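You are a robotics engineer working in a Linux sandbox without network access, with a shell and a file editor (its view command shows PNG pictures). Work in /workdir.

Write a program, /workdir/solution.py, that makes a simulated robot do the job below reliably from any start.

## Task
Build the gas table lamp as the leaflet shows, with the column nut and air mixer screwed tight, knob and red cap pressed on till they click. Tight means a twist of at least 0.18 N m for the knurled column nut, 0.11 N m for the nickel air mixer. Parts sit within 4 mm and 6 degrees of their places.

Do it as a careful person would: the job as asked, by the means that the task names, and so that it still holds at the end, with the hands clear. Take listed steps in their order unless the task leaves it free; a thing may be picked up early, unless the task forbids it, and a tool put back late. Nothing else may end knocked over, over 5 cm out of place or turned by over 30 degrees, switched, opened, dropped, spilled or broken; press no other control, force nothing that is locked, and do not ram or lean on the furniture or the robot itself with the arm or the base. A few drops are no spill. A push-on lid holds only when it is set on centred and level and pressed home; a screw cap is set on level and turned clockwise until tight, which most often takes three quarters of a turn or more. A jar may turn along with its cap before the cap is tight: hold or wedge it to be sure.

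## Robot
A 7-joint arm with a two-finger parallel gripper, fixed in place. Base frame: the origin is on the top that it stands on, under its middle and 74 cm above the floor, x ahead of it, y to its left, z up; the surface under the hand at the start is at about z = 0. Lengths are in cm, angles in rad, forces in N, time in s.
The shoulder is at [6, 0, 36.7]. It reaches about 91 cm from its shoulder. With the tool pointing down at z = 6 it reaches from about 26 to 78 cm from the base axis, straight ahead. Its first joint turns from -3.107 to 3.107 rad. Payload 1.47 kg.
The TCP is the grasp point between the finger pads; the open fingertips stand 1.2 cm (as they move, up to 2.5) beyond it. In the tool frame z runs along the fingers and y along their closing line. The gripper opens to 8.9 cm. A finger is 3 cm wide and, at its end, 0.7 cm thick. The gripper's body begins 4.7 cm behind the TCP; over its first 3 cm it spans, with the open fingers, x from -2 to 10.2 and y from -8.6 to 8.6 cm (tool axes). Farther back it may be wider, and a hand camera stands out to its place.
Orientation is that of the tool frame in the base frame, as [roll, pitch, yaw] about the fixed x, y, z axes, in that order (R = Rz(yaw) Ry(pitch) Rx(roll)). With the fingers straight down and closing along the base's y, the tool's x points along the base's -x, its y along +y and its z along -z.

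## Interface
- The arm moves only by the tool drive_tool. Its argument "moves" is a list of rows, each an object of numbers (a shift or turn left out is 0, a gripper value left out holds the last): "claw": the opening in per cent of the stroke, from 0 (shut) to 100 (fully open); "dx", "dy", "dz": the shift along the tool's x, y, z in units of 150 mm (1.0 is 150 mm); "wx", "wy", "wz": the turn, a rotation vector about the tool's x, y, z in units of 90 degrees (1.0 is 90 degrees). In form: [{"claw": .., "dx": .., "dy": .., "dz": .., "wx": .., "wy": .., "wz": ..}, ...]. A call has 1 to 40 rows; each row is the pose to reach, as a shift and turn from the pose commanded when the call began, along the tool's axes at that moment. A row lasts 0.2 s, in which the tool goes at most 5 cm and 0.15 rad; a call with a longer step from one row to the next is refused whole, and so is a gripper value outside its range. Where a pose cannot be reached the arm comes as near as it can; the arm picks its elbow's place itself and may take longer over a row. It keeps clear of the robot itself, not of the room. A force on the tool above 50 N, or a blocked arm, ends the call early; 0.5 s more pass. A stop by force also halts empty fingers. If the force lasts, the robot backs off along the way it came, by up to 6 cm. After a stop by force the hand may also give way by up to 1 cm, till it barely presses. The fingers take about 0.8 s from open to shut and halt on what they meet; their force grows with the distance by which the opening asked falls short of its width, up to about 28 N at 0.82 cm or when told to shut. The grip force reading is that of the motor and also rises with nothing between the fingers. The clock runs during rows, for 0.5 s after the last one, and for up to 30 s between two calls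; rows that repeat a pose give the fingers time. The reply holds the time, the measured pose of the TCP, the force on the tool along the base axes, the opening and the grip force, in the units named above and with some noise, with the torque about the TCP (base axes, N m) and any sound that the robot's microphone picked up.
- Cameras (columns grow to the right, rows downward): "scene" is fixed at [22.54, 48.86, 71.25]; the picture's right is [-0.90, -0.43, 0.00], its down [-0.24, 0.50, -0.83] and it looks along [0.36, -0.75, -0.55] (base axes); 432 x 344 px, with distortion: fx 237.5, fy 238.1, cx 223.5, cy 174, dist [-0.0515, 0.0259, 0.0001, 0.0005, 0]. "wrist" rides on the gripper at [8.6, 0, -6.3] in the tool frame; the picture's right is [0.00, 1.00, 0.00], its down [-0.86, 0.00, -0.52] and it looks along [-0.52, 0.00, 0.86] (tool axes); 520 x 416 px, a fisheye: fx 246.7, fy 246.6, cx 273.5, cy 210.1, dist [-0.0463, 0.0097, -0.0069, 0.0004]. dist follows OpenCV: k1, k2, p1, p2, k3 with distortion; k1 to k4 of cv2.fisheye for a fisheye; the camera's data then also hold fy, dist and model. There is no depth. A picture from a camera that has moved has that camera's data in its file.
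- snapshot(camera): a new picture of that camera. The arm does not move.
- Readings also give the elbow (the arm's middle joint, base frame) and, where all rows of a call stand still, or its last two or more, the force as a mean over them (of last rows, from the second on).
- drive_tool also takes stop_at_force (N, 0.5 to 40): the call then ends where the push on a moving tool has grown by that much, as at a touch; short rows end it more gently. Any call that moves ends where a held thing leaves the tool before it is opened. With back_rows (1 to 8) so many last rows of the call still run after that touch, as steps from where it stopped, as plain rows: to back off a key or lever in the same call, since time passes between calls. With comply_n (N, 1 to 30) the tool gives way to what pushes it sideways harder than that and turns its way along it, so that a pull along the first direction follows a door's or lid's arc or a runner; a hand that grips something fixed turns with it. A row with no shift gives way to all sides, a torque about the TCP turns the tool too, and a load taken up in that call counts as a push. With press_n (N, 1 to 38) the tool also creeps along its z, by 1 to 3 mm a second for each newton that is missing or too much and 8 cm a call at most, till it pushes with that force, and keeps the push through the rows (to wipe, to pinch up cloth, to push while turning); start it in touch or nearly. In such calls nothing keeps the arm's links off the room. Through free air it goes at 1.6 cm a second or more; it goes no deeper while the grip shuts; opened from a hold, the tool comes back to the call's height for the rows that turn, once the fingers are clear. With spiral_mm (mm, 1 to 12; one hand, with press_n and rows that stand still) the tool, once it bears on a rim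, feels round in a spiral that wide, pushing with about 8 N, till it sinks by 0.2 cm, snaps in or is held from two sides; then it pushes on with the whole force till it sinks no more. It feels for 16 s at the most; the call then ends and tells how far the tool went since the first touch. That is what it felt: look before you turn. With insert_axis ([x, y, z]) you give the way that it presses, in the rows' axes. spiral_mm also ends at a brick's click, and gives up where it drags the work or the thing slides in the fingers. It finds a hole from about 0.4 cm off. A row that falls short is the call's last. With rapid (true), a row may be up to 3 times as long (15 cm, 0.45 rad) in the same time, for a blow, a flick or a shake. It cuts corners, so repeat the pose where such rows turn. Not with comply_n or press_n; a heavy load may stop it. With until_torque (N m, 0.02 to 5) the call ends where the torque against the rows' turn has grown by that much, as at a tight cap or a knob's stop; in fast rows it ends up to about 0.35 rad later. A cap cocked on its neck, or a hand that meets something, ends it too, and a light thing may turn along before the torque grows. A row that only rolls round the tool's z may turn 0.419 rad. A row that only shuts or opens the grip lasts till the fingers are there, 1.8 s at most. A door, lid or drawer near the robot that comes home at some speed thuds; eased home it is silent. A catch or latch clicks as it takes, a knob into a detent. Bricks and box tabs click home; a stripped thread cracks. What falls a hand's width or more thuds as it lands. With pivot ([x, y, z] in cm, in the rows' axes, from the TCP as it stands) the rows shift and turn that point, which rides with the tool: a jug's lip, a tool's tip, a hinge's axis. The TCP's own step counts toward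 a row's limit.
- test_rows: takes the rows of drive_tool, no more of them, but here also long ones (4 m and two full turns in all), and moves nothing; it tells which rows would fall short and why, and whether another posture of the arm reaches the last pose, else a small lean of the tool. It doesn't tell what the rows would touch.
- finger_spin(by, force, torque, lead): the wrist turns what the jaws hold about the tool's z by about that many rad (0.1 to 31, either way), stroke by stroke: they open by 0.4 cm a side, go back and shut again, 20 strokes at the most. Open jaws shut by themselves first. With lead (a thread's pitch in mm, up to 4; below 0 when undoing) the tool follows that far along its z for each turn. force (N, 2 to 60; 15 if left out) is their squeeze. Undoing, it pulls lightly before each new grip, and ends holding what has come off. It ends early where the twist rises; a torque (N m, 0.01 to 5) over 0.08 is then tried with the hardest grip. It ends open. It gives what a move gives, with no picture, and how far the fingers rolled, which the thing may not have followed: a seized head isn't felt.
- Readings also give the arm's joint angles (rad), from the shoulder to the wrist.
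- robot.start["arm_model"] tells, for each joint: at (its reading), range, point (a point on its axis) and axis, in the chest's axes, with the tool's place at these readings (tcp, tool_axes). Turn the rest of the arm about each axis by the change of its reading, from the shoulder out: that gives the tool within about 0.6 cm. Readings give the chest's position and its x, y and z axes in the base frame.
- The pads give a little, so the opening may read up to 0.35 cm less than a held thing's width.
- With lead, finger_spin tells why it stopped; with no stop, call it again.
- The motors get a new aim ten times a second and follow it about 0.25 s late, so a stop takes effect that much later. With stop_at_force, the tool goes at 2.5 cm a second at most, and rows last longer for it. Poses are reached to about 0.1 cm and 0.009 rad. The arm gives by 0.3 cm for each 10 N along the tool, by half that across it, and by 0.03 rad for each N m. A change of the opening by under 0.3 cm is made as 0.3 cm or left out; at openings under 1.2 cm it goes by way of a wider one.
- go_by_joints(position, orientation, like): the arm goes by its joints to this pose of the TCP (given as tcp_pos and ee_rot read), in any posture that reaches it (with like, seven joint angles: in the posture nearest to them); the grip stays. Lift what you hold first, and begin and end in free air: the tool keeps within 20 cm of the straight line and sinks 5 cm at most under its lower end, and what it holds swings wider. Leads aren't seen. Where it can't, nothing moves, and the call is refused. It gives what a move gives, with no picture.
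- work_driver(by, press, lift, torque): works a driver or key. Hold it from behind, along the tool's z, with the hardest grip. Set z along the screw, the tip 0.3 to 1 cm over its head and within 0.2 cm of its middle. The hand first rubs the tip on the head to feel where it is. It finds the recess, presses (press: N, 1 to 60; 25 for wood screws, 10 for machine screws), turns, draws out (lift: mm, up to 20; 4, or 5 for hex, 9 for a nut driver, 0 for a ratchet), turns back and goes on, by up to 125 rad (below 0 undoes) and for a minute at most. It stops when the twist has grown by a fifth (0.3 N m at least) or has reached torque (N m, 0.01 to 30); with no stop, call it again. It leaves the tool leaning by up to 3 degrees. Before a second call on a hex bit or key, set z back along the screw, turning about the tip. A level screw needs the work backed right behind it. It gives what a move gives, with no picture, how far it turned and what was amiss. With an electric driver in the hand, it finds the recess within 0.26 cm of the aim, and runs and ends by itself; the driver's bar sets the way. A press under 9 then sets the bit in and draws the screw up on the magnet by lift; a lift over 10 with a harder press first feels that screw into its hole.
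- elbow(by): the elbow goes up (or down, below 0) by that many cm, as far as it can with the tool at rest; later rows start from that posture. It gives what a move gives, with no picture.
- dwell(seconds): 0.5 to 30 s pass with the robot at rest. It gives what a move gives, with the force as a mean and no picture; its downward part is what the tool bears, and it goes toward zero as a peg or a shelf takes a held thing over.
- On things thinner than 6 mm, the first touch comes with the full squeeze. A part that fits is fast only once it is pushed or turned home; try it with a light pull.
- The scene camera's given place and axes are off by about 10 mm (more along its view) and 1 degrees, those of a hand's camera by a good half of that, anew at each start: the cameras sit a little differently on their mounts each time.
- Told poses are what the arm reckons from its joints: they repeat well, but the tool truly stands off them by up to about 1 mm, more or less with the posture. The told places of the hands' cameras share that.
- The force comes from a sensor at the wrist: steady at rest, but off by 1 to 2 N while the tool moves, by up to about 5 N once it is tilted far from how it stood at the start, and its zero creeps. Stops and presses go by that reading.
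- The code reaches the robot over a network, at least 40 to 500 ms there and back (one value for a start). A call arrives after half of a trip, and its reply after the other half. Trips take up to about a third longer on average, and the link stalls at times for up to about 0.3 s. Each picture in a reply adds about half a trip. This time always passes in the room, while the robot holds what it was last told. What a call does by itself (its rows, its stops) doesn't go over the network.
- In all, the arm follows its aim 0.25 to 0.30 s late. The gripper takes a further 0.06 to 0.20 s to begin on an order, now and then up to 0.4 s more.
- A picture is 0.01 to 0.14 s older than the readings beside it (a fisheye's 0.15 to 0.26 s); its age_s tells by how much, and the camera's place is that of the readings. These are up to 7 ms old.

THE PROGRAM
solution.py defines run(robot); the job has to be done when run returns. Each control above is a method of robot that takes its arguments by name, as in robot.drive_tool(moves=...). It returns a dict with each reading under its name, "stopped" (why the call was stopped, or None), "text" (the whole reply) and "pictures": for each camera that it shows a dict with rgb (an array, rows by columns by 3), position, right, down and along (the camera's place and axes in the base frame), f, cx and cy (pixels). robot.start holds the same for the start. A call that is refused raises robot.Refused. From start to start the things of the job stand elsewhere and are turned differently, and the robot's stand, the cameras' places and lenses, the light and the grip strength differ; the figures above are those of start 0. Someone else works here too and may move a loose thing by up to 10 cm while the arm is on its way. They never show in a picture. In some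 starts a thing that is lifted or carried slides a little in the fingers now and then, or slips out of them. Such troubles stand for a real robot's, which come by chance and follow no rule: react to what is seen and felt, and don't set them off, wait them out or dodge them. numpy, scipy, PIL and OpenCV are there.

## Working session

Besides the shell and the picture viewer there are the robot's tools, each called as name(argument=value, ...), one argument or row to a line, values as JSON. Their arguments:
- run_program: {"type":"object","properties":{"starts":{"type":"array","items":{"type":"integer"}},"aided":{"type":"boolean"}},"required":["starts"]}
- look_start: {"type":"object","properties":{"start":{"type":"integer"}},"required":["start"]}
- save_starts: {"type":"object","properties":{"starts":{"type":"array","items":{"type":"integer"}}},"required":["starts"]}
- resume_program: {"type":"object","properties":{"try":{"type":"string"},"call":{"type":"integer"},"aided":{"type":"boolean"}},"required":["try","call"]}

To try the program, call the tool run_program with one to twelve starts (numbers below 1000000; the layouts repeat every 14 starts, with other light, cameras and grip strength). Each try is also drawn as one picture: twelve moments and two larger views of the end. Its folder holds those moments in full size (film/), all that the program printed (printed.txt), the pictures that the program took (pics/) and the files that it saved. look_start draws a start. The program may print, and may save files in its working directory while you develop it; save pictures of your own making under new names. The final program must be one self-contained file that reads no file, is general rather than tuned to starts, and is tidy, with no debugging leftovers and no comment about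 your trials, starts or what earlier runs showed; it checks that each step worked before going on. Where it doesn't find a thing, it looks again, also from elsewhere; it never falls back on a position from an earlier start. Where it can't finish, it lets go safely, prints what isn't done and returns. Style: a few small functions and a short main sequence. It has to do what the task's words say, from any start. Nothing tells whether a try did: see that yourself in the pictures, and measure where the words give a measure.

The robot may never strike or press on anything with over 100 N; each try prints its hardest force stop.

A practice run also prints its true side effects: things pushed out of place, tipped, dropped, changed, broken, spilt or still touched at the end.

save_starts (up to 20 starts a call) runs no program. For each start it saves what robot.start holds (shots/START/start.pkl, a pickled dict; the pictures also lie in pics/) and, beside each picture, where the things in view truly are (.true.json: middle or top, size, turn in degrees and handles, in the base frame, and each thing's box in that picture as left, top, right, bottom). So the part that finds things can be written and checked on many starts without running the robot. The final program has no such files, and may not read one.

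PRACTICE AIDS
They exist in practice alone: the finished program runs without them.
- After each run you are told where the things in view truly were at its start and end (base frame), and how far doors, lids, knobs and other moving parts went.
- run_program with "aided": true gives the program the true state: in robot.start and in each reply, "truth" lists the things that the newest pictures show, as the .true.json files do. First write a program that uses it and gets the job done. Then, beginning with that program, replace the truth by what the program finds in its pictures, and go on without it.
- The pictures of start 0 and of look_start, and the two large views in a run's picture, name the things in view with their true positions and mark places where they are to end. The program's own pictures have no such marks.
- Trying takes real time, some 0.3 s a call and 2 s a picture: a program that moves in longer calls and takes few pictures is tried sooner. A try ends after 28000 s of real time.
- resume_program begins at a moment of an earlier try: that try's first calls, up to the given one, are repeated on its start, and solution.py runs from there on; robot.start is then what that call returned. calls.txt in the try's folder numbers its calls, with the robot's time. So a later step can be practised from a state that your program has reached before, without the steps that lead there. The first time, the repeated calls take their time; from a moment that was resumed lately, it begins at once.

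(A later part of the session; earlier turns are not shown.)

```bash
cd /workdir && cat job.py
```

```text
# ---------------------------------------------------------------- looking over the bench

class Bench:
    """Where the things stand, and which of them make up the lamp so far."""

    def __init__(self):
        self.places, self.trays, self.lamp = {}, [], {"foot", "rod", *FITTINGS}

    def top(self, names, least=11):
        return max([least] + [self.places[name][2] + height(name) for name in names])

    def near(self, place, distance):
        return [name for name, other in self.places.items() if np.hypot(*(other - place)[:2]) < distance]

    def stack(self, name):
        return [other for other in self.near(self.places[name], 1.5) if other in self.lamp]

    def obstacles(self, but):
        """Points on the other things, on the ground under what overhangs, and on the surroundings."""
        points = [place + rims(PROFILES[name]) - depth * UP for name, place in self.places.items() if name != but
                  for depth in np.arange(0, place[2] + 1, 4)]
        used = [place[:2] + rims([(radius(name) + 1.5, 0)])[:, :2] for name, place in self.places.items()]
        return np.vstack([surroundings(np.vstack([*self.trays, *used])), *points])

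    def pieces(self, names):
        """Cross-sections of pieces of the lamp, with heights counted from the table."""
        return [PROFILES[name] + [0, self.places[name][2]] for name in names]


def travel(arm, bench, tcp, bearing, lean):
    """Go up, across above everything, and down."""
    level = max(bench.top(bench.places) + 2 - min(-3, (arm.axes @ arm.grip)[2]), tcp[2])
    if arm.aim[2] < level - 0.5:
        arm.glide(np.r_[arm.aim[:2], level])
    arm.unwind()
    if tcp[2] < level:
        arm.glide(np.r_[tcp[:2], level], bearing, lean)
        arm.unwind()
    arm.glide(tcp, bearing, lean, rest=2)


def withdraw(arm, bench):
    """Go slowly straight up till the fingers and their load are above what stands between them."""
    lowest = min(arm.tcp[2] - 2.5, arm.base()[2])
    arm.glide(arm.aim + (bench.top(bench.near(arm.tcp, 4), lowest) + 2 - lowest) * UP, step=1.0, rest=2)


def look_round(arm, bench, spot, turns=(-100, 0, 100), lean=0):
    """Pictures of a spot from several sides."""
    views = []
    for bearing in azimuth(spot) + np.array(turns):
        level = max(22, bench.top(bench.places) + 2 + max(3, arm.grip[2]))
        travel(arm, bench, np.r_[spot[:2], level] + 5 * hand_axes(bearing, 0)[:, 0], bearing, lean)
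        views.append(arm.look())
    return views


def look_down(arm, bench, place, bearing, lean, aside=0):
    """A picture from straight over place or beside it, with the hand and its load above all that stands near."""
    axes = hand_axes(bearing, lean)
    tcp = within_reach(place - axes @ (arm.mount[:3] + [0, aside, 0]), axes)
    tcp[2] = bench.top(bench.near(tcp, 17)) + 2 - min(-3, (axes @ arm.grip)[2])
    travel(arm, bench, tcp, bearing, lean)
    return arm.look()


def hover(arm, tcp, bearing, lean):
    if arm.aim[2] > tcp[2] + 1:
        arm.glide(np.r_[tcp[:2], arm.aim[2]])
    arm.glide(tcp, bearing, lean, rest=2)
    return arm.look()


def look_for_trays(arm):
    views = []
    for bearing in azimuth(arm.tcp) + np.array([0, 35, -35, 70, -70]):
        arm.glide(SHOULDER + 41 * hand_axes(bearing, 0)[:, 0], bearing, 10, rest=2)
        views.append(arm.look())
        trays = sorted(find_trays(views), key=lambda tray: np.linalg.norm(tray.mean(0)))
        if len(trays) == 2 and len(views) > 1:
            return trays, views
    raise Trouble("the two trays are not to be seen")


def place_fittings(views, bench, foot):
    """Note that the lamp stands at foot, and find which way its valve and nipple point."""
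    stacks = {name: bench.stack(name) for name in ("foot", *FITTINGS)}
    shapes = {name: Shape(bench.pieces(stacks[name])) for name in FITTINGS}
    tries = [{name: fit(views, shapes[name], foot + out * np.array([np.cos(turn), np.sin(turn), 0]), 0.3 * FLAT, (0.1,))
              for name, out in FITTINGS.items()} for turn in around(72)]
    best = max(tries, key=lambda fits: sum(score for _, score in fits.values()))
    for name, (place, _) in {"foot": (foot, 1), **best}.items():
        bench.places.update({piece: place + bench.places[piece] * UP for piece in stacks[name]})


def survey(arm, bench):
    """Find the trays, calibrate the camera and recognise the parts."""
    bench.trays, views = look_for_trays(arm)
    for turns in ((110, 0, -110), (-150, -55, 55)):
        views += look_round(arm, bench, bench.trays[0].mean(0), turns)
        views += look_round(arm, bench, np.mean(bench.trays, (0, 1)), (-130, -45, 45, 130), 15)
        views += look_round(arm, bench, bench.trays[1].mean(0), turns)
        arm.mount = calibrate(views)
        for view in views:
            view.set_mount(arm.mount, fingers(view.gap))
        bench.places = recognise(views, LOOKS, spots_within(np.vstack(bench.trays), 10 if bench.places else 1), {})
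        note(arm.mount, len(bench.places), sorted((round(float(m), 2), n) for m, n, p, a in MERITS if a)[:3])  #DEBUG
        if len(bench.places) == len(LOOKS):
            foot = bench.places["foot"]
            bench.places.update({name: foot + [out, 0, 0] for name, out in FITTINGS.items()}, rod=foot)
            return place_fittings(nearest(views, foot, 6), bench, foot)
        views = []
    raise Trouble("not found: " + ", ".join(set(LOOKS) - set(bench.places)))


def is_there(views, name, place, share=0.55):
    score = fit(views, standing(name), place, 0.4 * FLAT, (0.1,))[1]
    THERE.append(f"{name} {score / LOOKS[name][0]:.2f}")  #DEBUG
    return score > share * LOOKS[name][0]


def find_parts(arm, bench, spot, missed):
    """Look at the loose parts round a spot, and find again the missed ones and those that were moved."""
    views = look_round(arm, bench, spot)
    loose = [name for name in bench.near(spot, 28) if name not in bench.lamp]
    lost = [name for name in loose if name in missed or not is_there(views, name, bench.places[name])]
    if lost:
        spots = spots_within([bench.places[name][:2] for name in lost], 14)
        known = {name: place for name, place in bench.places.items() if name not in lost and place[2] < 5}
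        found = recognise(views, lost, np.vstack([spots, spots * [1, 1, 0]]), known)
        note("search", [(n, bench.places[n], found.get(n)) for n in lost], [(n, round(float(m), 2)) for m, n, p, a in MERITS if a])  #DEBUG
        bench.places.update(found)


def find_lamp(arm, bench):
    """Look at the lamp from several sides and note where it stands now; gives the pictures."""
    views, shape = look_round(arm, bench, bench.places["foot"]), Shape(bench.pieces(bench.stack("foot")))
    spots = spots_within([bench.places["foot"][:2]], 14) * [1, 1, 0]
    foot, score = max((fit(views, shape, spot, 2.5 * FLAT, (0.3, 0.08, 0.02)) for spot in spots), key=lambda found: found[1])
    note("lamp", bench.places["foot"], foot, score)  #DEBUG
    if score < 0.2:
        raise Trouble("the lamp is not to be seen")
    place_fittings(views, bench, foot)
    return views


def over_seat(views, bench, name):
    """How high over its seat the part shows on the lamp, a cocked one counting as high; None if it does not show there."""
    step, sideways = STEPS[name], 0.2 * views[0].axes[:, 1]
    shape = Shape([PROFILES[name] + [0, step.seat]], bench.pieces(set(bench.stack(step.onto)) - {name}))
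    middle = (step.entry - step.seat) / 2 * UP
    place, score = fit(views, shape, bench.places[step.onto] * [1, 1, 0] + middle, [middle + 0.3 * UP, sideways], (0.1, 0.03))
    note("over seat", place[2], score / LOOKS[name][0], 0, [(t['foot_top_z'], t['tilt']) for t in true({"truth": SHOTS[-1][7]})])  #DEBUG
    if radius(name) > 2 or place[2] > 0.25:
        for tilt in Rotation.from_rotvec(rims([(0.17, 0)])).as_matrix():
            swing = step.seat * (UP - tilt @ UP)
            tilted, better = fit(views, shape, place + swing + 0.3 * UP, [0.7 * UP, sideways], (0.1, 0.03), tilt)
            if better > max(1.27 * score, 0.6 * LOOKS[name][0]):
                note("cocked", tilted[2] - swing[2], better / score)  #DEBUG
                return max(tilted[2] - swing[2], 0.4)
    return place[2] if score > 0.5 * LOOKS[name][0] else None


def follow_slide(arm, name, view):
    """Note how far the held part has slid down in the fingers."""
    shape, sideways, half = Shape([PROFILES[name]]), 0.1 * arm.axes[:, 1], min(2.4, height(name) - STEPS[name].floor) / 2
    place, score = fit([view], shape, arm.base() - half * UP, [half * UP, sideways], (0.05, 0.015))
    if score > fit([view], shape, arm.base(), [0.15 * UP, sideways], (0.05, 0.015))[1] + 0.1:
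        note("slide", arm.base()[2] - place[2], score)  #DEBUG
        arm.grip = (place - arm.tcp) @ arm.axes * [1, 0, 1]


# ---------------------------------------------------------------- the job

def approach(arm, bench, name):
    """Bring the open hand over a part, following it if it was moved; gives the grip's bearing and lean."""
    doubted = None
    for attempt in range(5):
        place = bench.places[name]
        bearing, lean = choose_grip(name, place, bench.obstacles(name), GRIPS)
        arm.opening, views = OPEN, []
        THERE.clear()  #DEBUG
        for aside in (0, 9, -9):
            views.append(look_down(arm, bench, place, bearing, lean, aside))
            seen = place[2] > FELT or is_there(views[-1:], name, place)
            if seen:
                break
        neighbours = [key for key in bench.near(place, 15) if key not in bench.lamp and views[0].shows(bench.places[key])]
        if not seen or not attempt and not all(is_there(views, key, bench.places[key], 0.3) for key in neighbours):
            note("there", *THERE)  #DEBUG
            find_parts(arm, bench, place, [] if seen else [name])
            continue
        arm.opening = STEPS[name].width + 1.2
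        rise = (height(name) - STEPS[name].floor + 2.5) * UP
        views.append(hover(arm, place + rise - hand_axes(bearing, lean) @ hold(name, lean), bearing, lean))
        if is_there(views[-1:], name, place, 0.4) or place is doubted:
            bench.places[name] = fit(views, standing(name), place, FLAT, (0.1, 0.03, 0.015))[0]
            note("there", *THERE)  #DEBUG
            return bearing, lean
        note("doubt", *THERE)  #DEBUG
        doubted = place
    raise Trouble("it is not to be found")


def pick(arm, bench, name):
    """Take the part from where it stands."""
    TAG[0] = name + ":pick"  #DEBUG
    bearing, lean = approach(arm, bench, name)
    place = bench.places[name]
    tcp = place - hand_axes(bearing, lean) @ hold(name, lean)
    arm.glide(tcp + 0.5 * UP, bearing, lean, step=0.4, stop_at_force=6)
    arm.go(tcp, bearing, lean, step=0.15, rest=1, stop_at_force=4)
    arm.jaws(0)
    note("gap", arm.gap, "grip", (place - arm.tcp) @ arm.axes)  #DEBUG
    if abs(arm.gap - STEPS[name].width) > 0.5:
        arm.jaws(STEPS[name].width + 1.2)
        withdraw(arm, bench)
        find_parts(arm, bench, place, [name])
        raise Trouble("the fingers missed it")
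    arm.grip, arm.width, arm.upright = (place - arm.tcp) @ arm.axes * [1, 0, 1], STEPS[name].width, lean
    TAG[0] = name + ":gripped"  #DEBUG
    arm.glide(arm.aim + 4 * UP, step=0.6)
    if place[0] - radius(name) < PLATE[0] + 1 and abs(place[1]) - radius(name) < PLATE[1] + 1:
        arm.glide(arm.aim + [PLATE[0] + 1 + radius(name) - place[0], 0, 0], step=1.0)


def line_up(arm, bench, name):
    """Bring the held part over the piece that it goes onto, and find that piece's axis."""
    TAG[0] = name + ":put"  #DEBUG
    step = STEPS[name]
    axis, stack = bench.places[step.onto] * [1, 1, 0], bench.stack(step.onto)
    turns = range(-50, 51, 10) if arm.upright < 22 else (-90, -70, 70, 90)  # a far lean must not line up with the forearm
    bearing, lean = choose_grip(name, axis + step.rest * UP, bench.obstacles(name), [(turn, arm.upright) for turn in turns])
    above = axis + (max(piece[:, 1].max() for piece in bench.pieces(stack)) + 2) * UP
    views = [look_down(arm, bench, axis, bearing, lean), hover(arm, above - hand_axes(bearing, lean) @ arm.grip, bearing, lean)]
    follow_slide(arm, name, views[-1])
    for view in views:
        view.hide(view.tcp + view.axes @ arm.grip + rims(PROFILES[name]) * [1.05, 1.05, 1] - 0.05 * UP)
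    axis, score = fit(views, Shape(bench.pieces(stack)), axis, 0.8 * FLAT)
    note("whole", axis, score, [round(float(fit([v], Shape(bench.pieces(stack)), axis, 0.1 * FLAT, (0.05,))[1]), 2) for v in views])  #DEBUG
    if score < 0.2:
        raise Trouble("the lamp is not where it stood")
    mate = Shape(bench.pieces([step.onto]), bench.pieces(set(stack) - {step.onto}))
    axis = fit(views, mate, axis, np.diag([0.12, 0.12, 0.3]), (0.06, 0.015))[0] * [1, 1, 0]
    note("mate", axis)  #DEBUG
    bench.places.update({piece: axis + bench.places[piece] * UP for piece in stack})
    return axis


def lower(arm, name, force=6):
    """Feel the held part straight down, slowly at the entry and near the end; gives the height that its base reaches."""
    step = STEPS[name]
    lowest = step.rest - 1.2 * (step.rest < step.seat + 1)
    for _ in range(6):
        start = arm.base()[2]
        heights = [start - 0.1]
        while heights[-1] > lowest + 0.05:
            heights.append(heights[-1] - (0.3 if step.rest + 0.6 < heights[-1] < step.entry - 0.4 else 0.1))
        poses = [(arm.aim + (z - start) * UP, arm.aim_axes) for z in heights]
        if arm.follow(poses, stop_at_force=force):
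            break
        note("down", arm.base(), arm.force)  #DEBUG
        arm.glide(arm.tcp + 0.01 * arm.force * [1, 1, 0])
        halfway = step.rest + 1 < arm.base()[2] < step.inside - 0.5
        if name in PRESSED or not (halfway or step.rest + 0.12 < arm.base()[2] < start - 0.04):
            break
    return arm.base()[2]


def push(arm, goal, force):
    """Push straight down toward goal, ever harder, up to this force or a click."""
    for _ in range(16):
        if arm.force[2] > (min(force, 15) if arm.clicks else force) or arm.tcp[2] < goal[2]:
            break
        centring = (goal - arm.tcp + GIVE * arm.force) * [1, 1, 0]  # a push also bends the arm sideways
        arm.go(arm.aim + centring - min(0.25, GIVE * (force + 4 - arm.force[2])) * UP, step=0.1)
        note("pressed", arm.tcp[2] - goal[2], arm.force[2], arm.clicks, (arm.tcp - goal)[:2], arm.force[:2])  #DEBUG


def plug_in(arm, name, axis):
    """Try a small part lightly at spots ever farther from the axis, as it would tip if dragged; then push it on."""
    step = STEPS[name]
    for count in range(16):
        aside = 0.075 * np.sqrt(count) * np.array([np.cos(2.4 * count), np.sin(2.4 * count), 0])
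        arm.settle(axis + aside + (step.entry + 0.6) * UP)
        reached = lower(arm, name, force=3)
        if reached < step.inside:
            push(arm, arm.tcp + (step.rest - 0.3 - reached) * UP, 12)
            return arm.glide(arm.tcp)
        arm.grip = arm.grip - max(0, reached - step.entry - 0.05) * UP @ arm.axes
        arm.glide(arm.aim + 0.6 * UP)
    raise Trouble("it does not go in")


def slide_on(arm, name, axis):
    """Lower a part over the piece that it goes onto; where it catches on the rim, feel round."""
    step = STEPS[name]
    arm.settle(axis + (step.entry + 0.6) * UP)
    if lower(arm, name) > step.inside:
        follow_slide(arm, name, arm.look())
    if arm.base()[2] > step.inside:
        arm.follow([(arm.aim, arm.aim_axes)] * 3, press_n=6, spiral_mm=3, insert_axis=(-arm.aim_axes[2]).tolist())
        felt_in = "held from two sides" in str(arm.stopped)
        if lower(arm, name) > step.inside and not felt_in:
            raise Trouble("it does not go in")


def put(arm, bench, name):
    """Set the held part on the lamp and open the fingers."""
    step, axis = STEPS[name], line_up(arm, bench, name)
    TAG[0] = name + ":lower"  #DEBUG
    arm.clicks = 0
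    (plug_in if name in PRESSED else slide_on)(arm, name, axis)
    note("rest", arm.base() - axis - step.rest * UP)  #DEBUG
    arm.jaws(step.width + 1.0)
    bench.places[name] = axis + step.seat * UP
    bench.lamp.add(name)


def put_back(arm, bench, name):
    """Stand the held part where it was taken from."""
    place, choices = bench.places[name], [(turn, arm.upright) for turn, lean in GRIPS if lean == arm.upright]
    bearing, lean = choose_grip(name, place, bench.obstacles(name), choices)
    tcp = place - hand_axes(bearing, lean) @ arm.grip
    travel(arm, bench, tcp + (bench.top(bench.stack(name), place[2]) + 4 - place[2]) * UP, bearing, lean)
    arm.go(tcp - 0.3 * UP, step=0.15, stop_at_force=4)
    arm.jaws(STEPS[name].width + 1.2)
    withdraw(arm, bench)


def screw(arm, bench, name):
    """Turn the part down its thread till it is tight; before each bout the hand is set true to the axis."""
    TAG[0] = name + ":screw"  #DEBUG
    step = STEPS[name]
    tcp = np.r_[bench.places[name][:2], step.rest + hold(name, 0)[2]]
    for _ in range(5):
        if np.linalg.norm(arm.tcp - tcp) > 0.25 or abs(arm.lean) > 1.5 or abs(arm.turn) > 60:
            withdraw(arm, bench)
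            travel(arm, bench, tcp + 3 * UP, azimuth(tcp), 0)
            arm.settle(tcp)
        arm.read(arm.robot.finger_spin(by=30, force=15, torque=TORQUES[name], lead=1.0))
        tight = "torque asked" in str(arm.stopped)
        arm.jaws(step.width + 1.2)
        if tight:
            return
        tcp[2] = max(arm.tcp[2], step.seat + 0.25 + hold(name, 0)[2])
    raise Trouble("it does not get tight")


def press(arm, bench, name):
    """Push on the part with the shut fingertips, ever harder, till it has clicked home."""
    TAG[0] = name + ":press"  #DEBUG
    touch = np.r_[bench.places[name][:2], STEPS[name].rest + height(name) + fingertip(0)]
    bearing, _ = choose_grip(name, touch - 3 * UP, bench.obstacles(name), [(turn, 0) for turn in range(-60, 61, 10)])
    withdraw(arm, bench)
    arm.opening = 0
    travel(arm, bench, touch + 2 * UP, bearing, 0)
    arm.settle(touch + 1.1 * UP)
    arm.go(touch - 0.9 * UP, step=0.1, stop_at_force=4)
    push(arm, touch - UP, 41)
    arm.glide(touch + 1.1 * UP, step=0.3)
    if not arm.clicks:
        raise Trouble("it did not click")


def inspect(arm, bench, name):
    """See that the part sits on its seat."""
    TAG[0] = name + ":check"  #DEBUG
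    withdraw(arm, bench)
    if abs(arm.lean) > 1.5 or not arm.opening:
        arm.opening = STEPS[name].width + 1.2
        arm.glide(arm.aim + UP, arm.bearing, 0, rest=3)
    high = over_seat([arm.look()], bench, name)
    if high is None or high > 0.35:
        high = over_seat(find_lamp(arm, bench), bench, name)
    if high is None or high > 0.35:
        raise Trouble("it does not sit on its seat")


def take_stock(arm, bench, name):
    """After a mishap: get clear, and see where the lamp stands and whether the part is held, on it or loose."""
    TAG[0] = name + ":stock"  #DEBUG
    if not arm.holds():
        if arm.width:
            bench.places[name] = np.r_[arm.base()[:2], FELT]
        arm.jaws(STEPS[name].width + 1.2)
    withdraw(arm, bench)
    if np.hypot(*(arm.tcp - bench.places["foot"])[:2]) < 14:
        views = find_lamp(arm, bench)
        if arm.holds():
            return
        high = over_seat(views, bench, name)
        bench.lamp.discard(name)
        if high is None:
            bench.places[name] = np.minimum(bench.places[name], [np.inf, np.inf, FELT])
        else:
            bench.places[name] = np.r_[bench.places[STEPS[name].onto][:2], STEPS[name].seat + high]
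            if high < 0.35 + 0.6 * (name in TORQUES or arm.clicks > 0):
                bench.lamp.add(name)


def install(arm, bench, name):
    """One step of the leaflet; after a mishap it goes on from how things stand."""
    for attempt in range(6):
        try:
            if attempt:
                take_stock(arm, bench, name)
            if attempt in (2, 4) and arm.holds():
                put_back(arm, bench, name)
            if name not in bench.lamp:
                if not arm.holds():
                    pick(arm, bench, name)
                put(arm, bench, name)
            if name in TORQUES:
                screw(arm, bench, name)
            if name in PRESSED:
                press(arm, bench, name)
            return inspect(arm, bench, name)
        except Trouble as trouble:
            print(f"{name}: {trouble}")
            note("TROUBLE", trouble)  #DEBUG
    raise Trouble(f"the {name} could not be fitted")


def stand_clear(arm, bench, to_do):
    """Put back a part that is still held, and raise the open hand."""
    withdraw(arm, bench)
    if arm.holds():
        put_back(arm, bench, to_do[0])
    arm.glide(np.r_[arm.aim[:2], bench.top(bench.places) + 12])
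    arm.jaws(OPEN)


def run(robot):
    robot = Counted(robot)  #DEBUG
    arm, bench, to_do = Arm(robot), Bench(), list(STEPS)
    try:
        survey(arm, bench)
        for name in STEPS:
            if name == UNTIL: break  #DEBUG
            install(arm, bench, name)
            to_do.remove(name)
    except (Trouble, robot.Refused) as trouble:
        print(f"Stopped: {trouble}. Not done: {', '.join(to_do)}.")
    finally: dump()  #DEBUG
    try:
        stand_clear(arm, bench, to_do)
    except (Trouble, robot.Refused) as trouble:
        print(f"The hand is not clear: {trouble}.")
    dump()  #DEBUG
```

```bash
cd /workdir && cat arm.py plan.py
```

```text
# ---------------------------------------------------------------- the arm

class Trouble(Exception):
    """A step did not work."""


def hand_axes(bearing, lean):
    """Tool axes with the camera's side toward bearing and the fingers leaning that way (degrees)."""
    return Rotation.from_euler("xyz", [180, -lean, bearing], degrees=True).as_matrix()


def wrap(degrees):
    return (degrees + 180) % 360 - 180


def azimuth(point):
    return np.degrees(np.arctan2(point[1] - SHOULDER[1], point[0] - SHOULDER[0]))


def spare_reach(tcp, axes):
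    """How far the wrist stays within the arm's reach and off its column in this pose."""
    x, y, _ = (SHOULDER - tcp) @ axes
    wrist = tcp + axes @ [*7.6 * unit(np.array([x, y])), -24.7] - SHOULDER
    return min(64.7 - np.linalg.norm(wrist), np.hypot(*wrist[:2]) - np.interp(tcp[2], [7, 14], [15, 18.5]))


def within_reach(tcp, axes):
    outward = (tcp - SHOULDER) * [1, 1, 0]
    while spare_reach(tcp, axes) < 0:
        tcp = tcp + 0.05 * unit(outward) * np.sign(40 - np.linalg.norm(outward))
    return tcp


class Arm:
    """Moves in base coordinates; aim is the pose commanded, and turn the hand's bearing from straight outward.

    Of a held part, grip is its base in tool axes, width its width, and upright the lean at which it stands upright.
    """

    def __init__(self, robot):
        self.robot, self.mount, self.opening, self.clicks = robot, MOUNT, OPEN, 0
        self.grip, self.width, self.upright = np.zeros(3), None, 0
        self.read(robot.start)

    def read(self, reply):
        self.stopped, self.gap, self.joints = reply.get("stopped"), reply["finger_gap"], reply["joint angles"]
        self.tcp, self.force = np.array(reply["tcp_pos"]), np.array(reply["wrist_force"])
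        self.axes = Rotation.from_euler("xyz", reply["ee_rot"]).as_matrix()
        self.aim, self.aim_axes = self.tcp, self.axes
        self.bearing = np.degrees(np.arctan2(self.axes[0, 1], -self.axes[1, 1]))
        self.lean = np.degrees(np.arcsin(self.axes[2, 0]))
        roll = np.degrees(self.joints[6] + self.joints[4] * np.cos(self.joints[5]))
        self.turn = wrap(self.bearing - azimuth(self.tcp) + roll) - roll
        self.clicks += bool(re.search("heard:.*(snap|click)", reply["text"]))
        log(reply); held(self, reply)  #DEBUG

    def base(self):
        return self.tcp + self.axes @ self.grip

    def holds(self):
        return self.width is not None and abs(self.gap - self.width) < 0.6 and "left the tool" not in str(self.stopped)

    def follow(self, poses, **options):
        """Drive through the poses, one a row; False if the arm was stopped on the way."""
        for first in range(0, len(poses), 40):
            start, rows = self.aim, []
            for tcp, axes in poses[first:first + 40]:
                turn = Rotation.from_matrix(self.aim_axes.T @ axes).as_rotvec() / (np.pi / 2)
                row = (100 * self.opening / OPEN, *(tcp - start) @ self.aim_axes / 15, *turn)
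                rows.append(dict(zip(("claw", "dx", "dy", "dz", "wx", "wy", "wz"), map(float, row))))
            self.read(self.robot.drive_tool(moves=rows, **options))
            if self.width and not self.holds():
                raise Trouble("it slipped out of the fingers")
            if self.stopped and "stop_at_force" in options:
                way = unit(tcp - start)
                self.aim, self.aim_axes = start + way * (way @ (self.tcp - GIVE * self.force - start)), axes
            load = np.linalg.norm(self.force)
            if self.stopped or "press_n" in options or np.linalg.norm(self.tcp - tcp) > 0.8 + 2.5 * GIVE * load:
                return False
            trust = 0.2 * (load < 2)  # in free air the readings keep the reckoned aim from drifting
            self.aim = tcp + trust * (self.tcp - tcp)
            self.aim_axes = axes @ (Rotation.from_matrix(axes.T @ self.axes) ** trust).as_matrix()
        return True

    def go(self, tcp, bearing=None, lean=None, step=4.0, rest=0, **options):
        """Move along a line, bent where it leaves the reach; the wrist turns within its range."""
        turn = lift = 0
        if bearing is not None:
            turn = wrap(bearing - azimuth(tcp)) - self.turn + wrap(azimuth(tcp) - azimuth(self.tcp))
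            lift = lean - self.lean
        count = int(max(np.linalg.norm(tcp - self.aim) / step, np.hypot(turn, lift) / 7)) + 1
        poses = [(self.aim, self.aim_axes)]
        for left in 1 - np.arange(1, count + 1) / count:
            axes = self.aim_axes if bearing is None else hand_axes(bearing - left * turn, lean - left * lift)
            last, goal = poses[-1][0], within_reach(tcp + left * (self.aim - tcp), axes)
            poses += [(point, axes) for point in np.linspace(last, goal, int(np.linalg.norm(goal - last) / 4.5) + 2)[1:]]
        return self.follow(poses[1:] + poses[-1:] * rest, **options)

    def glide(self, *pose, **options):
        """A move that has to get through."""
        if not self.go(*pose, **options):
            raise Trouble(f"the arm fell short ({self.stopped})")

    def settle(self, place):
        """Bring the held part's base, or the TCP, to place; the joints move in steps, so it may take several goes."""
        for _ in range(4):
            miss = place - self.base()
            if np.hypot(*miss[:2]) < 0.06 and abs(miss[2]) < 0.1:
                break
            self.glide(self.aim + miss * (1 if np.linalg.norm(miss) > 0.3 else 0.7), step=0.4, rest=1, stop_at_force=6)

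    def jaws(self, opening):
        self.opening, self.grip, self.width = opening, np.zeros(3), None
        self.follow([(self.aim, self.aim_axes)])

    def unwind(self):
        """Go back to the plain posture where joints on one line have turned against each other."""
        q, near_column = self.joints, np.hypot(*(self.tcp - SHOULDER)[:2]) < 23
        if abs(q[2]) > (0.3 if near_column else 1.0) or abs(q[4]) > 1.8:
            self.glide(self.aim + 6 * UP)
            like = np.array([np.radians(azimuth(self.tcp)), q[1] * np.cos(q[2]), 0, q[3], 0, q[5] * np.cos(q[4]),
                             -np.radians(wrap(self.turn))])
            angles = Rotation.from_matrix(self.axes).as_euler("xyz")
            with contextlib.suppress(self.robot.Refused):
                self.read(self.robot.go_by_joints(position=self.tcp.tolist(), orientation=angles.tolist(), like=like.tolist()))
            note("unwound", q, self.joints)  #DEBUG

    def look(self):
        reply = self.robot.snapshot(camera="wrist")
        SHOTS.append((TAG[0], reply["pictures"]["wrist"], self.tcp, self.axes, self.gap, self.mount, self.grip, reply.get("truth")))  #DEBUG
        return View(reply["pictures"]["wrist"], self.tcp, self.axes, self.gap, self.mount, fingers(self.gap))


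# ---------------------------------------------------------------- choosing a grip

GRIPS = [(turn, lean) for turn in range(-150, 151, 10) for lean in range(-24, 56, 4) if lean == 0 or abs(turn) <= 50]


def hold(name, lean):
    """Where the part's base lies in tool axes when it is gripped at this lean; a flat part goes near the pads' low corner."""
    step = STEPS[name]
    across = -np.clip(lean / (18 if height(name) - step.floor < 1.4 else 45), -0.9, 0.9)
    tips = step.floor + (1.5 - abs(across)) * np.sin(np.radians(abs(lean)))
    return np.array([across, 0, fingertip(step.width)]) - tips * hand_axes(0, lean)[2]


def clearance(points, gap):
    """The least distance of points (tool axes) from fingers, knuckles, body and camera."""
    half, tip = gap / 2, fingertip(gap)
    boxes = np.array([[(-1.5, half, tip - 2), (1.5, half + 1.0, tip)], [(-1.6, half, tip - 4), (1.6, half + 1.8, tip - 2)],
                      [(-2, half, -9), (2, half + 4.1, tip - 4.5)], [(-2, 0, -9), (3.8, 4.5, -4.7)],
                      [(-4, 0, -30), (4, 5.5, -7.7)], [(3.8, 0, -10), (10.2, 2.5, -4.7)]])
    points = np.column_stack([points[:, 0], np.abs(points[:, 1]), points[:, 2]])[:, None]
    return np.maximum(boxes[:, 0] - points, points - boxes[:, 1]).max(2).min()


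def surroundings(corners):
    """Points that the hand keeps off: the robot's plate, and a funnel round the trays for whatever stands outside."""
    spots = lattice(np.arange(-40, 90, 1.5), np.arange(-110, 110, 1.5))
    outline = cv2.convexHull(np.float32(corners))
    outside = -np.array([cv2.pointPolygonTest(outline, spot, True) for spot in spots])
    funnel = np.column_stack([spots, 1.75 * (outside - 1)])[(outside > 1) & (outside < 16)]
    return np.vstack([funnel, lattice(np.linspace(0, PLATE[0], 15), np.linspace(-PLATE[1], PLATE[1], 28), [8, 10])])


def choose_grip(name, place, obstacles, choices):
    """Bearing and lean of the most upright of the (turn, lean) choices that is within reach and leaves room round the hand."""
    grips = []
    obstacles = obstacles[np.linalg.norm(obstacles - place, axis=1) < 28]
    for turn, lean in choices:
        axes = hand_axes(azimuth(place) + turn, lean)
        tcp = place - axes @ hold(name, lean)
        if spare_reach(tcp, axes) > 0.3:
            room = clearance((obstacles - tcp) @ axes, STEPS[name].width + 1.2)
            grips.append((min(room, 1.0) - abs(lean) / 60 - 0.4 * (lean != 0) - abs(turn) / 900, azimuth(place) + turn, lean))
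            ROOM[grips[-1]] = room  #DEBUG
    if not grips:
        raise Trouble("it is out of reach")
    note("grip", max(grips)[1] - azimuth(place), max(grips)[2], "room", ROOM[max(grips)])  #DEBUG
    return max(grips)[1:]
```

```bash
cd /workdir && cat find.py; cat mk.sh stress.sh ed.py
```

```text
# ---------------------------------------------------------------- finding things

def standing(name):
    return Shape([PROFILES[name]] + [PROFILES["holder"]] * (name in IN_HOLDER))


def radius(name):
    return PROFILES[name][:, 0].max()


def height(name):
    return PROFILES[name][:, 1].max()


def nearest(views, place, count):
    return sorted(views, key=lambda view: (not view.shows(place), np.linalg.norm(view.eye - place)))[:count]


def likeness(views, name, place, score):
    """About 1 where both contour and colour are those of the named thing."""
    side = PROFILES[name][:PROFILES[name][:, 1].argmax() + 1]
    r, z = (np.interp(np.linspace(0, len(side) - 1, 12), np.arange(len(side)), column) for column in (side - [0.12, 0]).T)
    samples = []
    for view in views:
        angle = np.arctan2(*(view.eye - place)[1::-1]) + np.linspace(-1.2, 1.2, 9)[:, None]
        points = place + np.stack(np.broadcast_arrays(r * np.cos(angle), r * np.sin(angle), z), -1)
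        samples.append(cv2.remap(view.rgb, *view.project(points), cv2.INTER_LINEAR).reshape(-1, 3))
    red, green, blue = np.log(np.vstack(samples) + 8.0).T
    misses = (np.column_stack([red - green, green - blue, green]) - LOOKS[name][1:]) * [0.8, 0.8, 0.2]
    return 1.6 * np.tanh(score / LOOKS[name][0]) - np.linalg.norm(misses, axis=1).mean() / 2 - np.linalg.norm(np.median(misses, 0))


def sightings(views, name, spots):
    """The likeliest places of a thing within 2.5 cm of any of the spots, as (likeness, name, place)."""
    shape = standing(name)
    for span, step, count, keep in ((2.5, 0.3, 3, 10), (0.4, 0.08, 5, 6)):
        found = []
        for spot in spots:
            near = nearest(views, spot, count)
            place, score = fit(near, shape, spot, span * FLAT, (step,))
            found.append((likeness(near, name, place, score), name, place))
        found = sorted(found, key=lambda sighting: -sighting[0])[:keep]
        spots = [place for _, _, place in found]
    return found


def clash(name, place, other, other_place):
    return name == other or np.hypot(*(place - other_place)[:2]) < radius(name) + radius(other) - 0.7


def recognise(views, names, spots, known):
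    """Places for the named things: the best set of sightings that clash neither with each other nor with the known."""
    found = [sighting for name in names for sighting in sightings(views, name, spots * [1, 1, name != "foot"])
             if sighting[0] > 0.3 and not any(clash(*sighting[1:], *thing) for thing in known.items())]
    if not found:
        return {}
    rows = np.eye(len(found))
    pairs = [rows[i] + rows[j] for i, j in itertools.combinations(range(len(found)), 2) if clash(*found[i][1:], *found[j][1:])]
    chosen = milp([-merit for merit, _, _ in found], integrality=1, constraints=(np.vstack([rows, *pairs]), 0, 1)).x
    MERITS[:] = sorted([(*f, x > 0.5) for f, x in zip(found, chosen)], key=lambda f: -f[0])  #DEBUG
    return {name: place for (_, name, place), taken in zip(found, chosen) if taken > 0.5}


def find_trays(views):
    """Outlines of the blue felt trays in the views, as corner points."""
    xs, ys = np.arange(-40, 90, 0.5), np.arange(-100, 100, 0.5)
    ground = lattice(xs, ys, [FELT]).reshape(len(xs), len(ys), 3)
    blueness, shown = [], []
    for view in views:
        pixels = np.array(view.project(ground))
        rgb = np.log(cv2.remap(cv2.blur(view.rgb, (3, 3)), *pixels, cv2.INTER_LINEAR) + 3.0)
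        blueness.append(rgb[..., 2] - rgb[..., 0])
        shown.append((cv2.remap(view.free, *2 * pixels, cv2.INTER_NEAREST) > 0) & (np.linalg.norm(ground - view.eye, axis=2) < 70))
    table = np.percentile(np.array(blueness)[np.array(shown)], 60)
    votes = np.sum(np.where(blueness > table + 0.22, 2, -1) * shown, 0)
    felt = cv2.morphologyEx(np.uint8(votes > 0), cv2.MORPH_OPEN, None)
    felt = cv2.morphologyEx(felt, cv2.MORPH_CLOSE, np.ones((7, 7)))
    boxes = [cv2.minAreaRect(patch) for patch in cv2.findContours(felt, cv2.RETR_EXTERNAL, cv2.CHAIN_APPROX_SIMPLE)[0]]
    return [cv2.boxPoints(box)[:, ::-1] / 2 + [xs[0], ys[0]] for box in boxes if 40 < min(box[1]) and max(box[1]) < 76]


def spots_within(corners, margin):
    """A 5 cm grid over the convex outline of the corners, at the felt's height."""
    outline = cv2.convexHull(np.float32(corners))
    spots = lattice(np.arange(-40, 90, 5.0), np.arange(-100, 100, 5.0), [FELT])
    return spots[[cv2.pointPolygonTest(outline, spot[:2], True) > -margin for spot in spots]]
#!/bin/bash
# usage: mk.sh [until]   debug build;  mk.sh final   tidy build
cd /workdir
if [ "$1" = final ]; then cat head.py kit.py see.py calib.py find.py arm.py plan.py job.py | grep -v '#DEBUG' > solution.py
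else ( cat head.py dbg.py; echo "UNTIL = '$1'  #DEBUG"; cat kit.py see.py calib.py find.py arm.py plan.py job.py ) > solution.py; fi
python3 -m py_compile solution.py
cd /workdir; ./mk.sh "$1" && python3 - <<'EOF'
from ed import *
sub('solution.py','''    arm.glide(arm.aim + 4 * UP, step=0.6)
''','''    if name not in FAILS:
        FAILS[name] = h = np.random.default_rng().uniform(0.8, 3 if name in IN_HOLDER else 9)
        arm.glide(arm.aim + h * UP, step=0.6)
        note("TROUBLE drop", h)
        arm.opening = arm.width + 0.45; arm.follow([(arm.aim, arm.aim_axes)])
        arm.glide(arm.aim + 3 * UP, step=1)
        arm.opening = 0; arm.follow([(arm.aim, arm.aim_axes)])
        arm.opening = arm.width + 1; arm.follow([(arm.aim, arm.aim_axes)])
    arm.glide(arm.aim + 4 * UP, step=0.6)
''')
sub('solution.py','''            print(f"{name}: {trouble}")''','''            if attempt: print(f"{name}: {trouble}")''')
open('solution.py','a').write('\nFAILS = {}\n')
EOF
def sub(f,a,b):
    s=open(f).read(); assert s.count(a)==1,(f,a,s.count(a)); open(f,'w').write(s.replace(a,b))
def func(f,name,new):
    import re
    s=open(f).read(); m=re.search(r'^def %s\(.*?(?=^\n\n|\Z)'%name,s,re.S|re.M); assert m,name
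    open(f,'w').write(s[:m.start()]+new.lstrip('\n')+s[m.end():])
```

```bash
cd /workdir && cat see.py calib.py dbg.py sm.py; ls; ls runs 2>/dev/null | tail -20
```

```text
# ---------------------------------------------------------------- contours in pictures

def unit(v):
    return v / np.linalg.norm(v, axis=-1, keepdims=True)


def lattice(*axes):
    return np.stack(np.meshgrid(*axes, indexing="ij"), -1).reshape(-1, len(axes))


def around(count):
    return np.linspace(0, 2 * np.pi, count, endpoint=False)


def rims(profile):
    """Points on the circles that the corners of a half cross-section sweep."""
    return np.array([(r * np.cos(angle), r * np.sin(angle), z) for r, z in profile for angle in around(8 + int(6 * r))])


def fingertip(gap):
    """How far the fingertips stand beyond the TCP at this opening; they swing on links."""
    return np.sqrt(5.5 ** 2 - (gap / 2 - 0.9) ** 2) - 3.0


def fingers(gap):
    """The pieces of the hand that its camera sees, each as corners in tool axes."""
    half, tip = gap / 2, fingertip(gap)
    boxes = [((-1.6, 1.6), (half - 0.08, half + 1.2), (tip + 0.1, tip - 4.2)),
             ((-2.0, 2.0), (half + 0.3, half + 3.0), (tip - 3.8, -4.7)),
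             ((-2.0, 3.8), (0.0, 4.5), (-4.6, -6.0))]
    return [lattice(*box) * [1, side, 1] for box in boxes for side in (1, -1)]


class View:
    """A wrist picture, its edges, and the pose of the hand that took it."""

    def __init__(self, picture, tcp, axes, gap, mount, hidden=()):
        self.lens, self.rgb = picture, picture["rgb"]
        self.tcp, self.axes, self.gap = tcp, axes, gap
        self.fine = edge_field(self.rgb) * 1000
        self.free = np.zeros(self.fine.shape[:2], np.uint8)
        cv2.circle(self.free, (int(2 * picture["cx"]), int(2 * picture["cy"])), int(2.06 * picture["f"]), 1, -1)
        self.set_mount(mount, hidden)

    def set_mount(self, mount, hidden):
        self.eye, self.frame = self.tcp + self.axes @ mount[:3], self.axes @ Rotation.from_rotvec(mount[3:]).as_matrix()
        self.hide(*(self.tcp + corners @ self.axes.T for corners in hidden))

    def hide(self, *bodies):
        """Leave out what these convex bodies (points) cover."""
        for points in bodies:
            cv2.fillConvexPoly(self.free, cv2.convexHull(np.int32(2 * np.column_stack(self.project(points)))), 0)
        self.fine = np.int16(np.dstack([self.fine[..., :2] * self.free[..., None], self.free * 1000.0]))
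        self.coarse = cv2.GaussianBlur(self.fine, None, 2.2)

    def project(self, points):
        x, y, z = np.moveaxis(np.float32(points - self.eye) @ np.float32(self.frame), -1, 0)
        radius = np.sqrt(x * x + y * y) + 1e-9
        angle = np.arctan2(radius, z)
        scale = angle * np.polyval(np.float32([*self.lens["dist"][::-1], 1]), np.minimum(angle, 1.3) ** 2) / radius
        return self.lens["cx"] + self.lens["f"] * x * scale, self.lens["cy"] + self.lens["fy"] * y * scale

    def shows(self, point):
        return cv2.remap(self.free, *2 * np.array(self.project(point[None, None])), cv2.INTER_NEAREST).all()

    def support(self, points, tangents, shifts, coarse):
        """For each shift of a contour: the edge strength along it, and how many of its points show."""
        du, dv = np.subtract(self.project(points + 0.05 * tangents), self.project(points))
        twice = 2 * np.arctan2(du, -dv)
        u, v = self.project(points + shifts[:, None])
        found = cv2.remap(self.coarse if coarse else self.fine, 2 * u + 0.5, 2 * v + 0.5, cv2.INTER_LINEAR)
        return np.array([found[..., 0] @ np.cos(twice) + found[..., 1] @ np.sin(twice), found[..., 2].sum(1)]) / 1000


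def edge_field(rgb):
    """Edge strength (0 to 1) times cos and sin of twice the edge's direction, at double size."""
    image = cv2.resize(np.sqrt(rgb.astype(np.float32) + 20), None, fx=2, fy=2, interpolation=cv2.INTER_CUBIC)
    grey = image.mean(2, keepdims=True)
    image = cv2.GaussianBlur(grey + 1.5 * (image - grey), None, 1.2)
    gx, gy = cv2.Scharr(image, -1, 1, 0), cv2.Scharr(image, -1, 0, 1)
    xx, yy, xy = (gx * gx).sum(2), (gy * gy).sum(2), (gx * gy).sum(2)
    size = np.sqrt(xx + yy) + 1e-6
    peak = cv2.GaussianBlur(cv2.dilate(size, np.ones((7, 7))), None, 1.5)
    return np.dstack([xx - yy, 2 * xy]) / (size * (peak + 3 * np.median(size)))[..., None]


class Shape:
    """Turned pieces on one axis, given as half cross-sections; those in `among` only hide them."""

    def __init__(self, profiles, among=()):
        self.profiles, self.size = profiles, np.ptp(np.vstack(profiles), axis=0).max()
        solid = np.zeros((1400, 350), np.uint8)
        for profile in (*profiles, *among):
            cv2.fillPoly(solid, [np.int32(np.round(profile * 50))], 1)
        self.solid = cv2.erode(solid, None)

    def contour(self, eye, spacing):
        """Points and tangents of the rims and outlines that show from eye."""
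        rows = []
        for profile in self.profiles:
            steps = np.diff(profile, axis=0)
            bends = np.abs(np.diff(np.unwrap(np.arctan2(steps[:, 1], steps[:, 0]))))
            for r, z in profile[:-1][np.r_[True, bends > 0.7]]:
                rows += [(r, z, angle, 0, 0, 1) for angle in around(int(2 * np.pi * r / spacing))]
            for (r, z), (dr, dz) in zip(profile, steps):
                graze = (r + dr * (eye[2] - z) / dz) / (np.hypot(*eye[:2]) + 1e-6) if dz > 0 else 1
                count = int(np.hypot(dr, dz) / spacing + 0.7) if abs(graze) < 1 else 0
                rows += [(r + dr * t, z + dz * t, side * np.arccos(graze), dr, dz, 0)
                         for t in (np.arange(count) + 0.5) / max(count, 1) for side in (1, -1)]
        r, z, angle, dr, dz, rim = np.array(rows).T
        cos, sin = np.cos(angle + np.arctan2(eye[1], eye[0])), np.sin(angle + np.arctan2(eye[1], eye[0]))
        points = np.column_stack([r * cos, r * sin, z])
        tangents = unit(np.column_stack([dr * cos - rim * sin, dr * sin + rim * cos, dz]))
        rays = np.float32(50 * (points[:, None] + unit(eye - points)[:, None] * np.linspace(0.35, 2.8, 32)[:, None] ** 2))
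        shown = ~cv2.remap(self.solid, np.hypot(rays[..., 0], rays[..., 1]), rays[..., 2].copy(), 0).any(1)
        return points[shown], tangents[shown]


def best_shift(traces, spans, step):
    """The shift, within the spans (vectors), that lays (view, points, tangents) best on the edges."""
    counts = [max(1, round(np.linalg.norm(span) / step)) for span in spans]
    shifts = lattice(*[np.linspace(-1, 1, 2 * n + 1) for n in counts]) @ np.array(spans)
    strength, shown = sum(view.support(points, tangents, shifts, step > 0.12) for view, points, tangents in traces)
    scores = strength / np.maximum(shown, 0.5 * sum(len(points) for _, points, _ in traces))
    return shifts[scores.argmax()], scores.max()


def fit(views, shape, place, spans, steps=(0.2, 0.06, 0.015), tilt=np.eye(3)):
    """Where near place the shape's base lies, and how well its contour matches there (0 to 1)."""
    spans = np.array(spans, float)
    for step in steps:
        spacing = (0.4 if step > 0.12 else 0.15) * np.sqrt(shape.size / 2)
        contours = [shape.contour((view.eye - place) @ tilt, spacing) for view in views]
        traces = [(view, place + p @ tilt.T, t @ tilt.T) for view, (p, t) in zip(views, contours)]
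        shift, score = best_shift(traces, spans, step)
        place, spans = place + shift, unit(spans) * step
    return place, score


# ---------------------------------------------------------------- calibrating the camera

def rays(view, pixels):
    """Unit directions, in the camera's axes, of fisheye pixels."""
    lens = view.lens
    flat = (pixels - [lens["cx"], lens["cy"]]) / [lens["f"], lens["fy"]]
    angle = radius = np.linalg.norm(flat, axis=1, keepdims=True)
    for _ in range(8):
        angle = radius / np.polyval([*lens["dist"][::-1], 1], angle ** 2)
    return np.hstack([unit(flat) * np.sin(angle), np.cos(angle)])


def matched_rays(views):
    """Features seen twice: the two views' numbers, and the two directions."""
    sift, found, numbers, directions = cv2.SIFT_create(contrastThreshold=0.02, enable_precise_upscale=True), [], [], []
    for view in views:
        keys, looks = sift.detectAndCompute(view.rgb, view.free[::2, ::2])
        found.append((rays(view, np.array([key.pt for key in keys])), looks))
    for i, j in itertools.combinations(range(len(views)), 2):
        for best, second in cv2.BFMatcher().knnMatch(found[i][1], found[j][1], k=2):
            if best.distance < 0.75 * second.distance:
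                numbers.append((i, j))
                directions.append((found[i][0][best.queryIdx], found[j][0][best.trainIdx]))
    return np.array(numbers), np.array(directions)


def tcp_in_camera(views, mount):
    """Where the TCP lies in the camera's axes, by the outline of the open fingers."""
    picture = dict(views[0].lens, rgb=np.mean([view.rgb for view in views], 0))
    view = View(picture, np.zeros(3), np.eye(3), views[0].gap, mount)
    pad, tip = view.gap / 2 + 0.06, fingertip(view.gap) - 0.1
    edges = np.array([[(1.33, pad, tip), (-1.47, pad, tip)], [(-1.47, pad, tip), (-1.47, pad, tip - 3.5)],
                      [(1.43, pad + 0.2, tip + 0.1), (1.43, pad + 0.7, tip + 0.1)],
                      [(1.43, pad + 0.7, tip), (1.43, pad + 0.7, tip - 1.5)]])
    starts, ends = np.concatenate([edges, edges * [1, -1, 1]]).swapaxes(0, 1)
    points = np.linspace(starts, ends, 20)[2:-2].reshape(-1, 3)
    tangents, tcp = np.tile(unit(ends - starts), (16, 1)), np.zeros(3)
    for span, step in ((0.6, 0.06), (0.08, 0.01)):
        tcp = tcp + best_shift([(view, points + tcp, tangents)], span * np.eye(3), step)[0]
    return (tcp - view.eye) @ view.frame


def calibrate(views):
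    """The camera's true place and turn on the hand: rays to a feature meet, the fingers show where they are."""
    numbers, directions = matched_rays(views)
    tcps, axes = np.array([view.tcp for view in views]), np.array([view.axes for view in views])

    def misses(mount):
        a, b = np.einsum("nkij,nkj->kni", (axes @ Rotation.from_rotvec(mount[3:]).as_matrix())[numbers], directions)
        base = np.diff((tcps + axes @ mount[:3])[numbers], axis=1)[:, 0]
        spread = np.sqrt(np.sum(np.cross(base, a) ** 2 + np.cross(base, b) ** 2, 1)) + 1e-9
        return views[0].lens["f"] * np.sum(np.cross(a, b) * base, 1) / spread

    def mount_at(turn):
        return np.r_[-Rotation.from_rotvec(turn).apply(tcp), turn]

    mount = MOUNT
    for pixels in (5, 1.5, 0.5):
        mount = least_squares(misses, mount, loss="cauchy", f_scale=pixels, x_scale=[1, 1, 1, .03, .03, .03]).x
    tcp = tcp_in_camera(views, mount)
    return mount_at(least_squares(lambda turn: misses(mount_at(turn)), mount[3:], loss="cauchy", f_scale=0.5).x)
import pickle, time, os  #DEBUG
np.set_printoptions(precision=2, suppress=True, linewidth=200)  #DEBUG
SHOTS, TAG, LOG, MERITS, CALLS, THERE = [], [""], [], [], [0], []  #DEBUG
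def log(r): LOG.append(f"   {CALLS[0]} {TAG[0]} t={r['time']} {r['tcp_pos']} {r['ee_rot']} F={r['wrist_force']} M={r['moment']} J={[round(q,2) for q in r['joint angles']]} g={r['finger_gap']} {r['grip_force']} " + " | ".join(l for l in r['text'].split('\n') if l.split(':')[0] not in ('time','tcp_pos','ee_rot','wrist_force','moment','finger_gap','grip_force','joint angles','elbow','chest position','chest axes','mean force','stops so far') and not l.startswith('joints allow')))  #DEBUG
def note(*a): LOG.append(f"* {CALLS[0]} {TAG[0]} " + " ".join(f"{x:.2f}" if isinstance(x, (float, np.floating)) else str(x) for x in a))  #DEBUG
def dump(): pickle.dump(SHOTS, open('shots.pkl', 'wb')); open('log.txt', 'w').write('\n'.join(LOG)+'\n')  #DEBUG
class Counted:  #DEBUG
    def __init__(s, r): s.r, s.start, s.Refused = r, r.start, r.Refused  #DEBUG
    def __getattr__(s, k): CALLS[0] += 1; return getattr(s.r, k)  #DEBUG
ROOM = {}  #DEBUG
def true(r): return [t for t in r.get("truth") or [] if TAG[0] and t['name'].endswith(TAG[0].split(':')[0].split()[-1])]  #DEBUG
def held(arm, r):  #DEBUG
    for t in true(r) if arm.width else []:  #DEBUG
        off = (t['centre'] - arm.base() - height(TAG[0].split(':')[0]) / 2 * UP) @ arm.axes  #DEBUG
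        if np.linalg.norm(off) > 0.25 or t['tilt'] > 2: note("OFF", off, t['tilt'], t['centre'])  #DEBUG
import sys,re,glob
for d in sorted(sum((glob.glob(f'runs/{a}*') for a in sys.argv[1:]),[])):
    try: L=open(d+'/log.txt').read().split('\n')
    except OSError: continue
    N=[re.match(r'\* (\d+) ([a-z ]*):([a-z]+) (.*)',l) for l in L]; N=[m.groups() for m in N if m]
    num=lambda t:[float(x) for x in re.findall(r'-?\d+\.\d*|-?\d+',t)]
    print('==',d[5:],re.sub(r'\s+',' ',next((l for l in L if l.startswith('*') and "[(" in l and ':' not in l),''))[:130])
    o=[]
    for c,n,p,t in N:
        v=num(t); n=n.split()[-1]
        if t.startswith('rest') and (abs(v[2])>.15 or abs(v[0])>.18 or abs(v[1])>.18): o.append(f'{n} rest {v}')
        if t.startswith('over seat') and (v[0]>.2 or v[0]<-.45 or v[1]<.62 or v[2]>1.17): o.append(f'{n} seat {v}')
        if t.startswith('whole') and v[3]<.33: o.append(f'{n} whole {v[3:]}')
        if t.startswith('grip') and v[2]<.3 and (n,p)!=('cover','put'): o.append(f'{n}:{p} room {v}')
        if t.startswith(('TROUBLE','search','lamp','cocked')): o.append(c+' '+n+' '+re.sub(r'\s+|array|np.float64',' ',t)[:150])
        if t.startswith('slide'): o.append(f'{c} {n} slide {v}')
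        if t.startswith('doubt'): o.append(f'{c} {n} doubt {v[-1]}')
    off={}
    for c,n,p,t in N:
        if t.startswith('OFF'):
            v=num(t)[:4]
            if n not in off or max(abs(a-b)/s for a,b,s in zip(v,off[n],(.2,.2,.2,2.5)))>1: off[n]=v; o.append(f'{c} {n}:{p} OFF {v}')
    for l in L:
        if 'first touch' in l: o.append('SPIRAL '+' '.join(l.split()[:3]))
        m=re.search('heard: ([^|]*)',l)
        if m and 'press' not in l: o.append('heard '+m[1]+' '.join(l.split()[:3]))
    print('  ','; '.join(o))
    print('   spin',[(l.split()[2][:3],round(float(re.search(r'rolled: ([\d.]+)',l)[1])),num(l.split('t=')[1])[3],'S' if 'torque asked' in l else '?' if 'stopped' in l else '') for l in L if 'rolled' in l],'press',[max([num(t)[1] for c,n,p,t in N if t.startswith('pressed') and n==k and num(t)[2]==0]+[0]) for k in('red cap','knob')])
__pycache__
arm.py
ba.py
cal0.pkl
cal1.py
calib.py
catch.py
const0.py
dbg.py
dev.py
e1.py
e2.py
e3.py
e4.py
e5.py
ed.py
find.py
head.py
job.py
job_old.py
kit.py
kn.sh
lg.sh
lib0.py
m1.py
mk.sh
mont.py
mounts.pkl
nt.sh
old
pfit.py
pics
pl.py
plan.py
prof.py
prof2.py
q3.py
runs
see.py
sh.py
shots
sm.py
solution.py
start0
stress.sh
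t1.py
t2.py
t3.py
t4.py
t5.py
t6.py
t7.py
t_cal.py
t_cal2.py
t_conf.py
t_f.py
t_find.py
t_gal.py
t_h.py
t_plan.py
t_rec.py
t_v.py
v
vis.py
x.py
027_start0
027_start9
028_start1
028_start4
028_start6
028_start9
029_start62
029_start63
029_start64
029_start65
029_start66
029_start67
029_start68
029_start69
029_start70
029_start71
029_start72
029_start73
030_start65
031_start65
```

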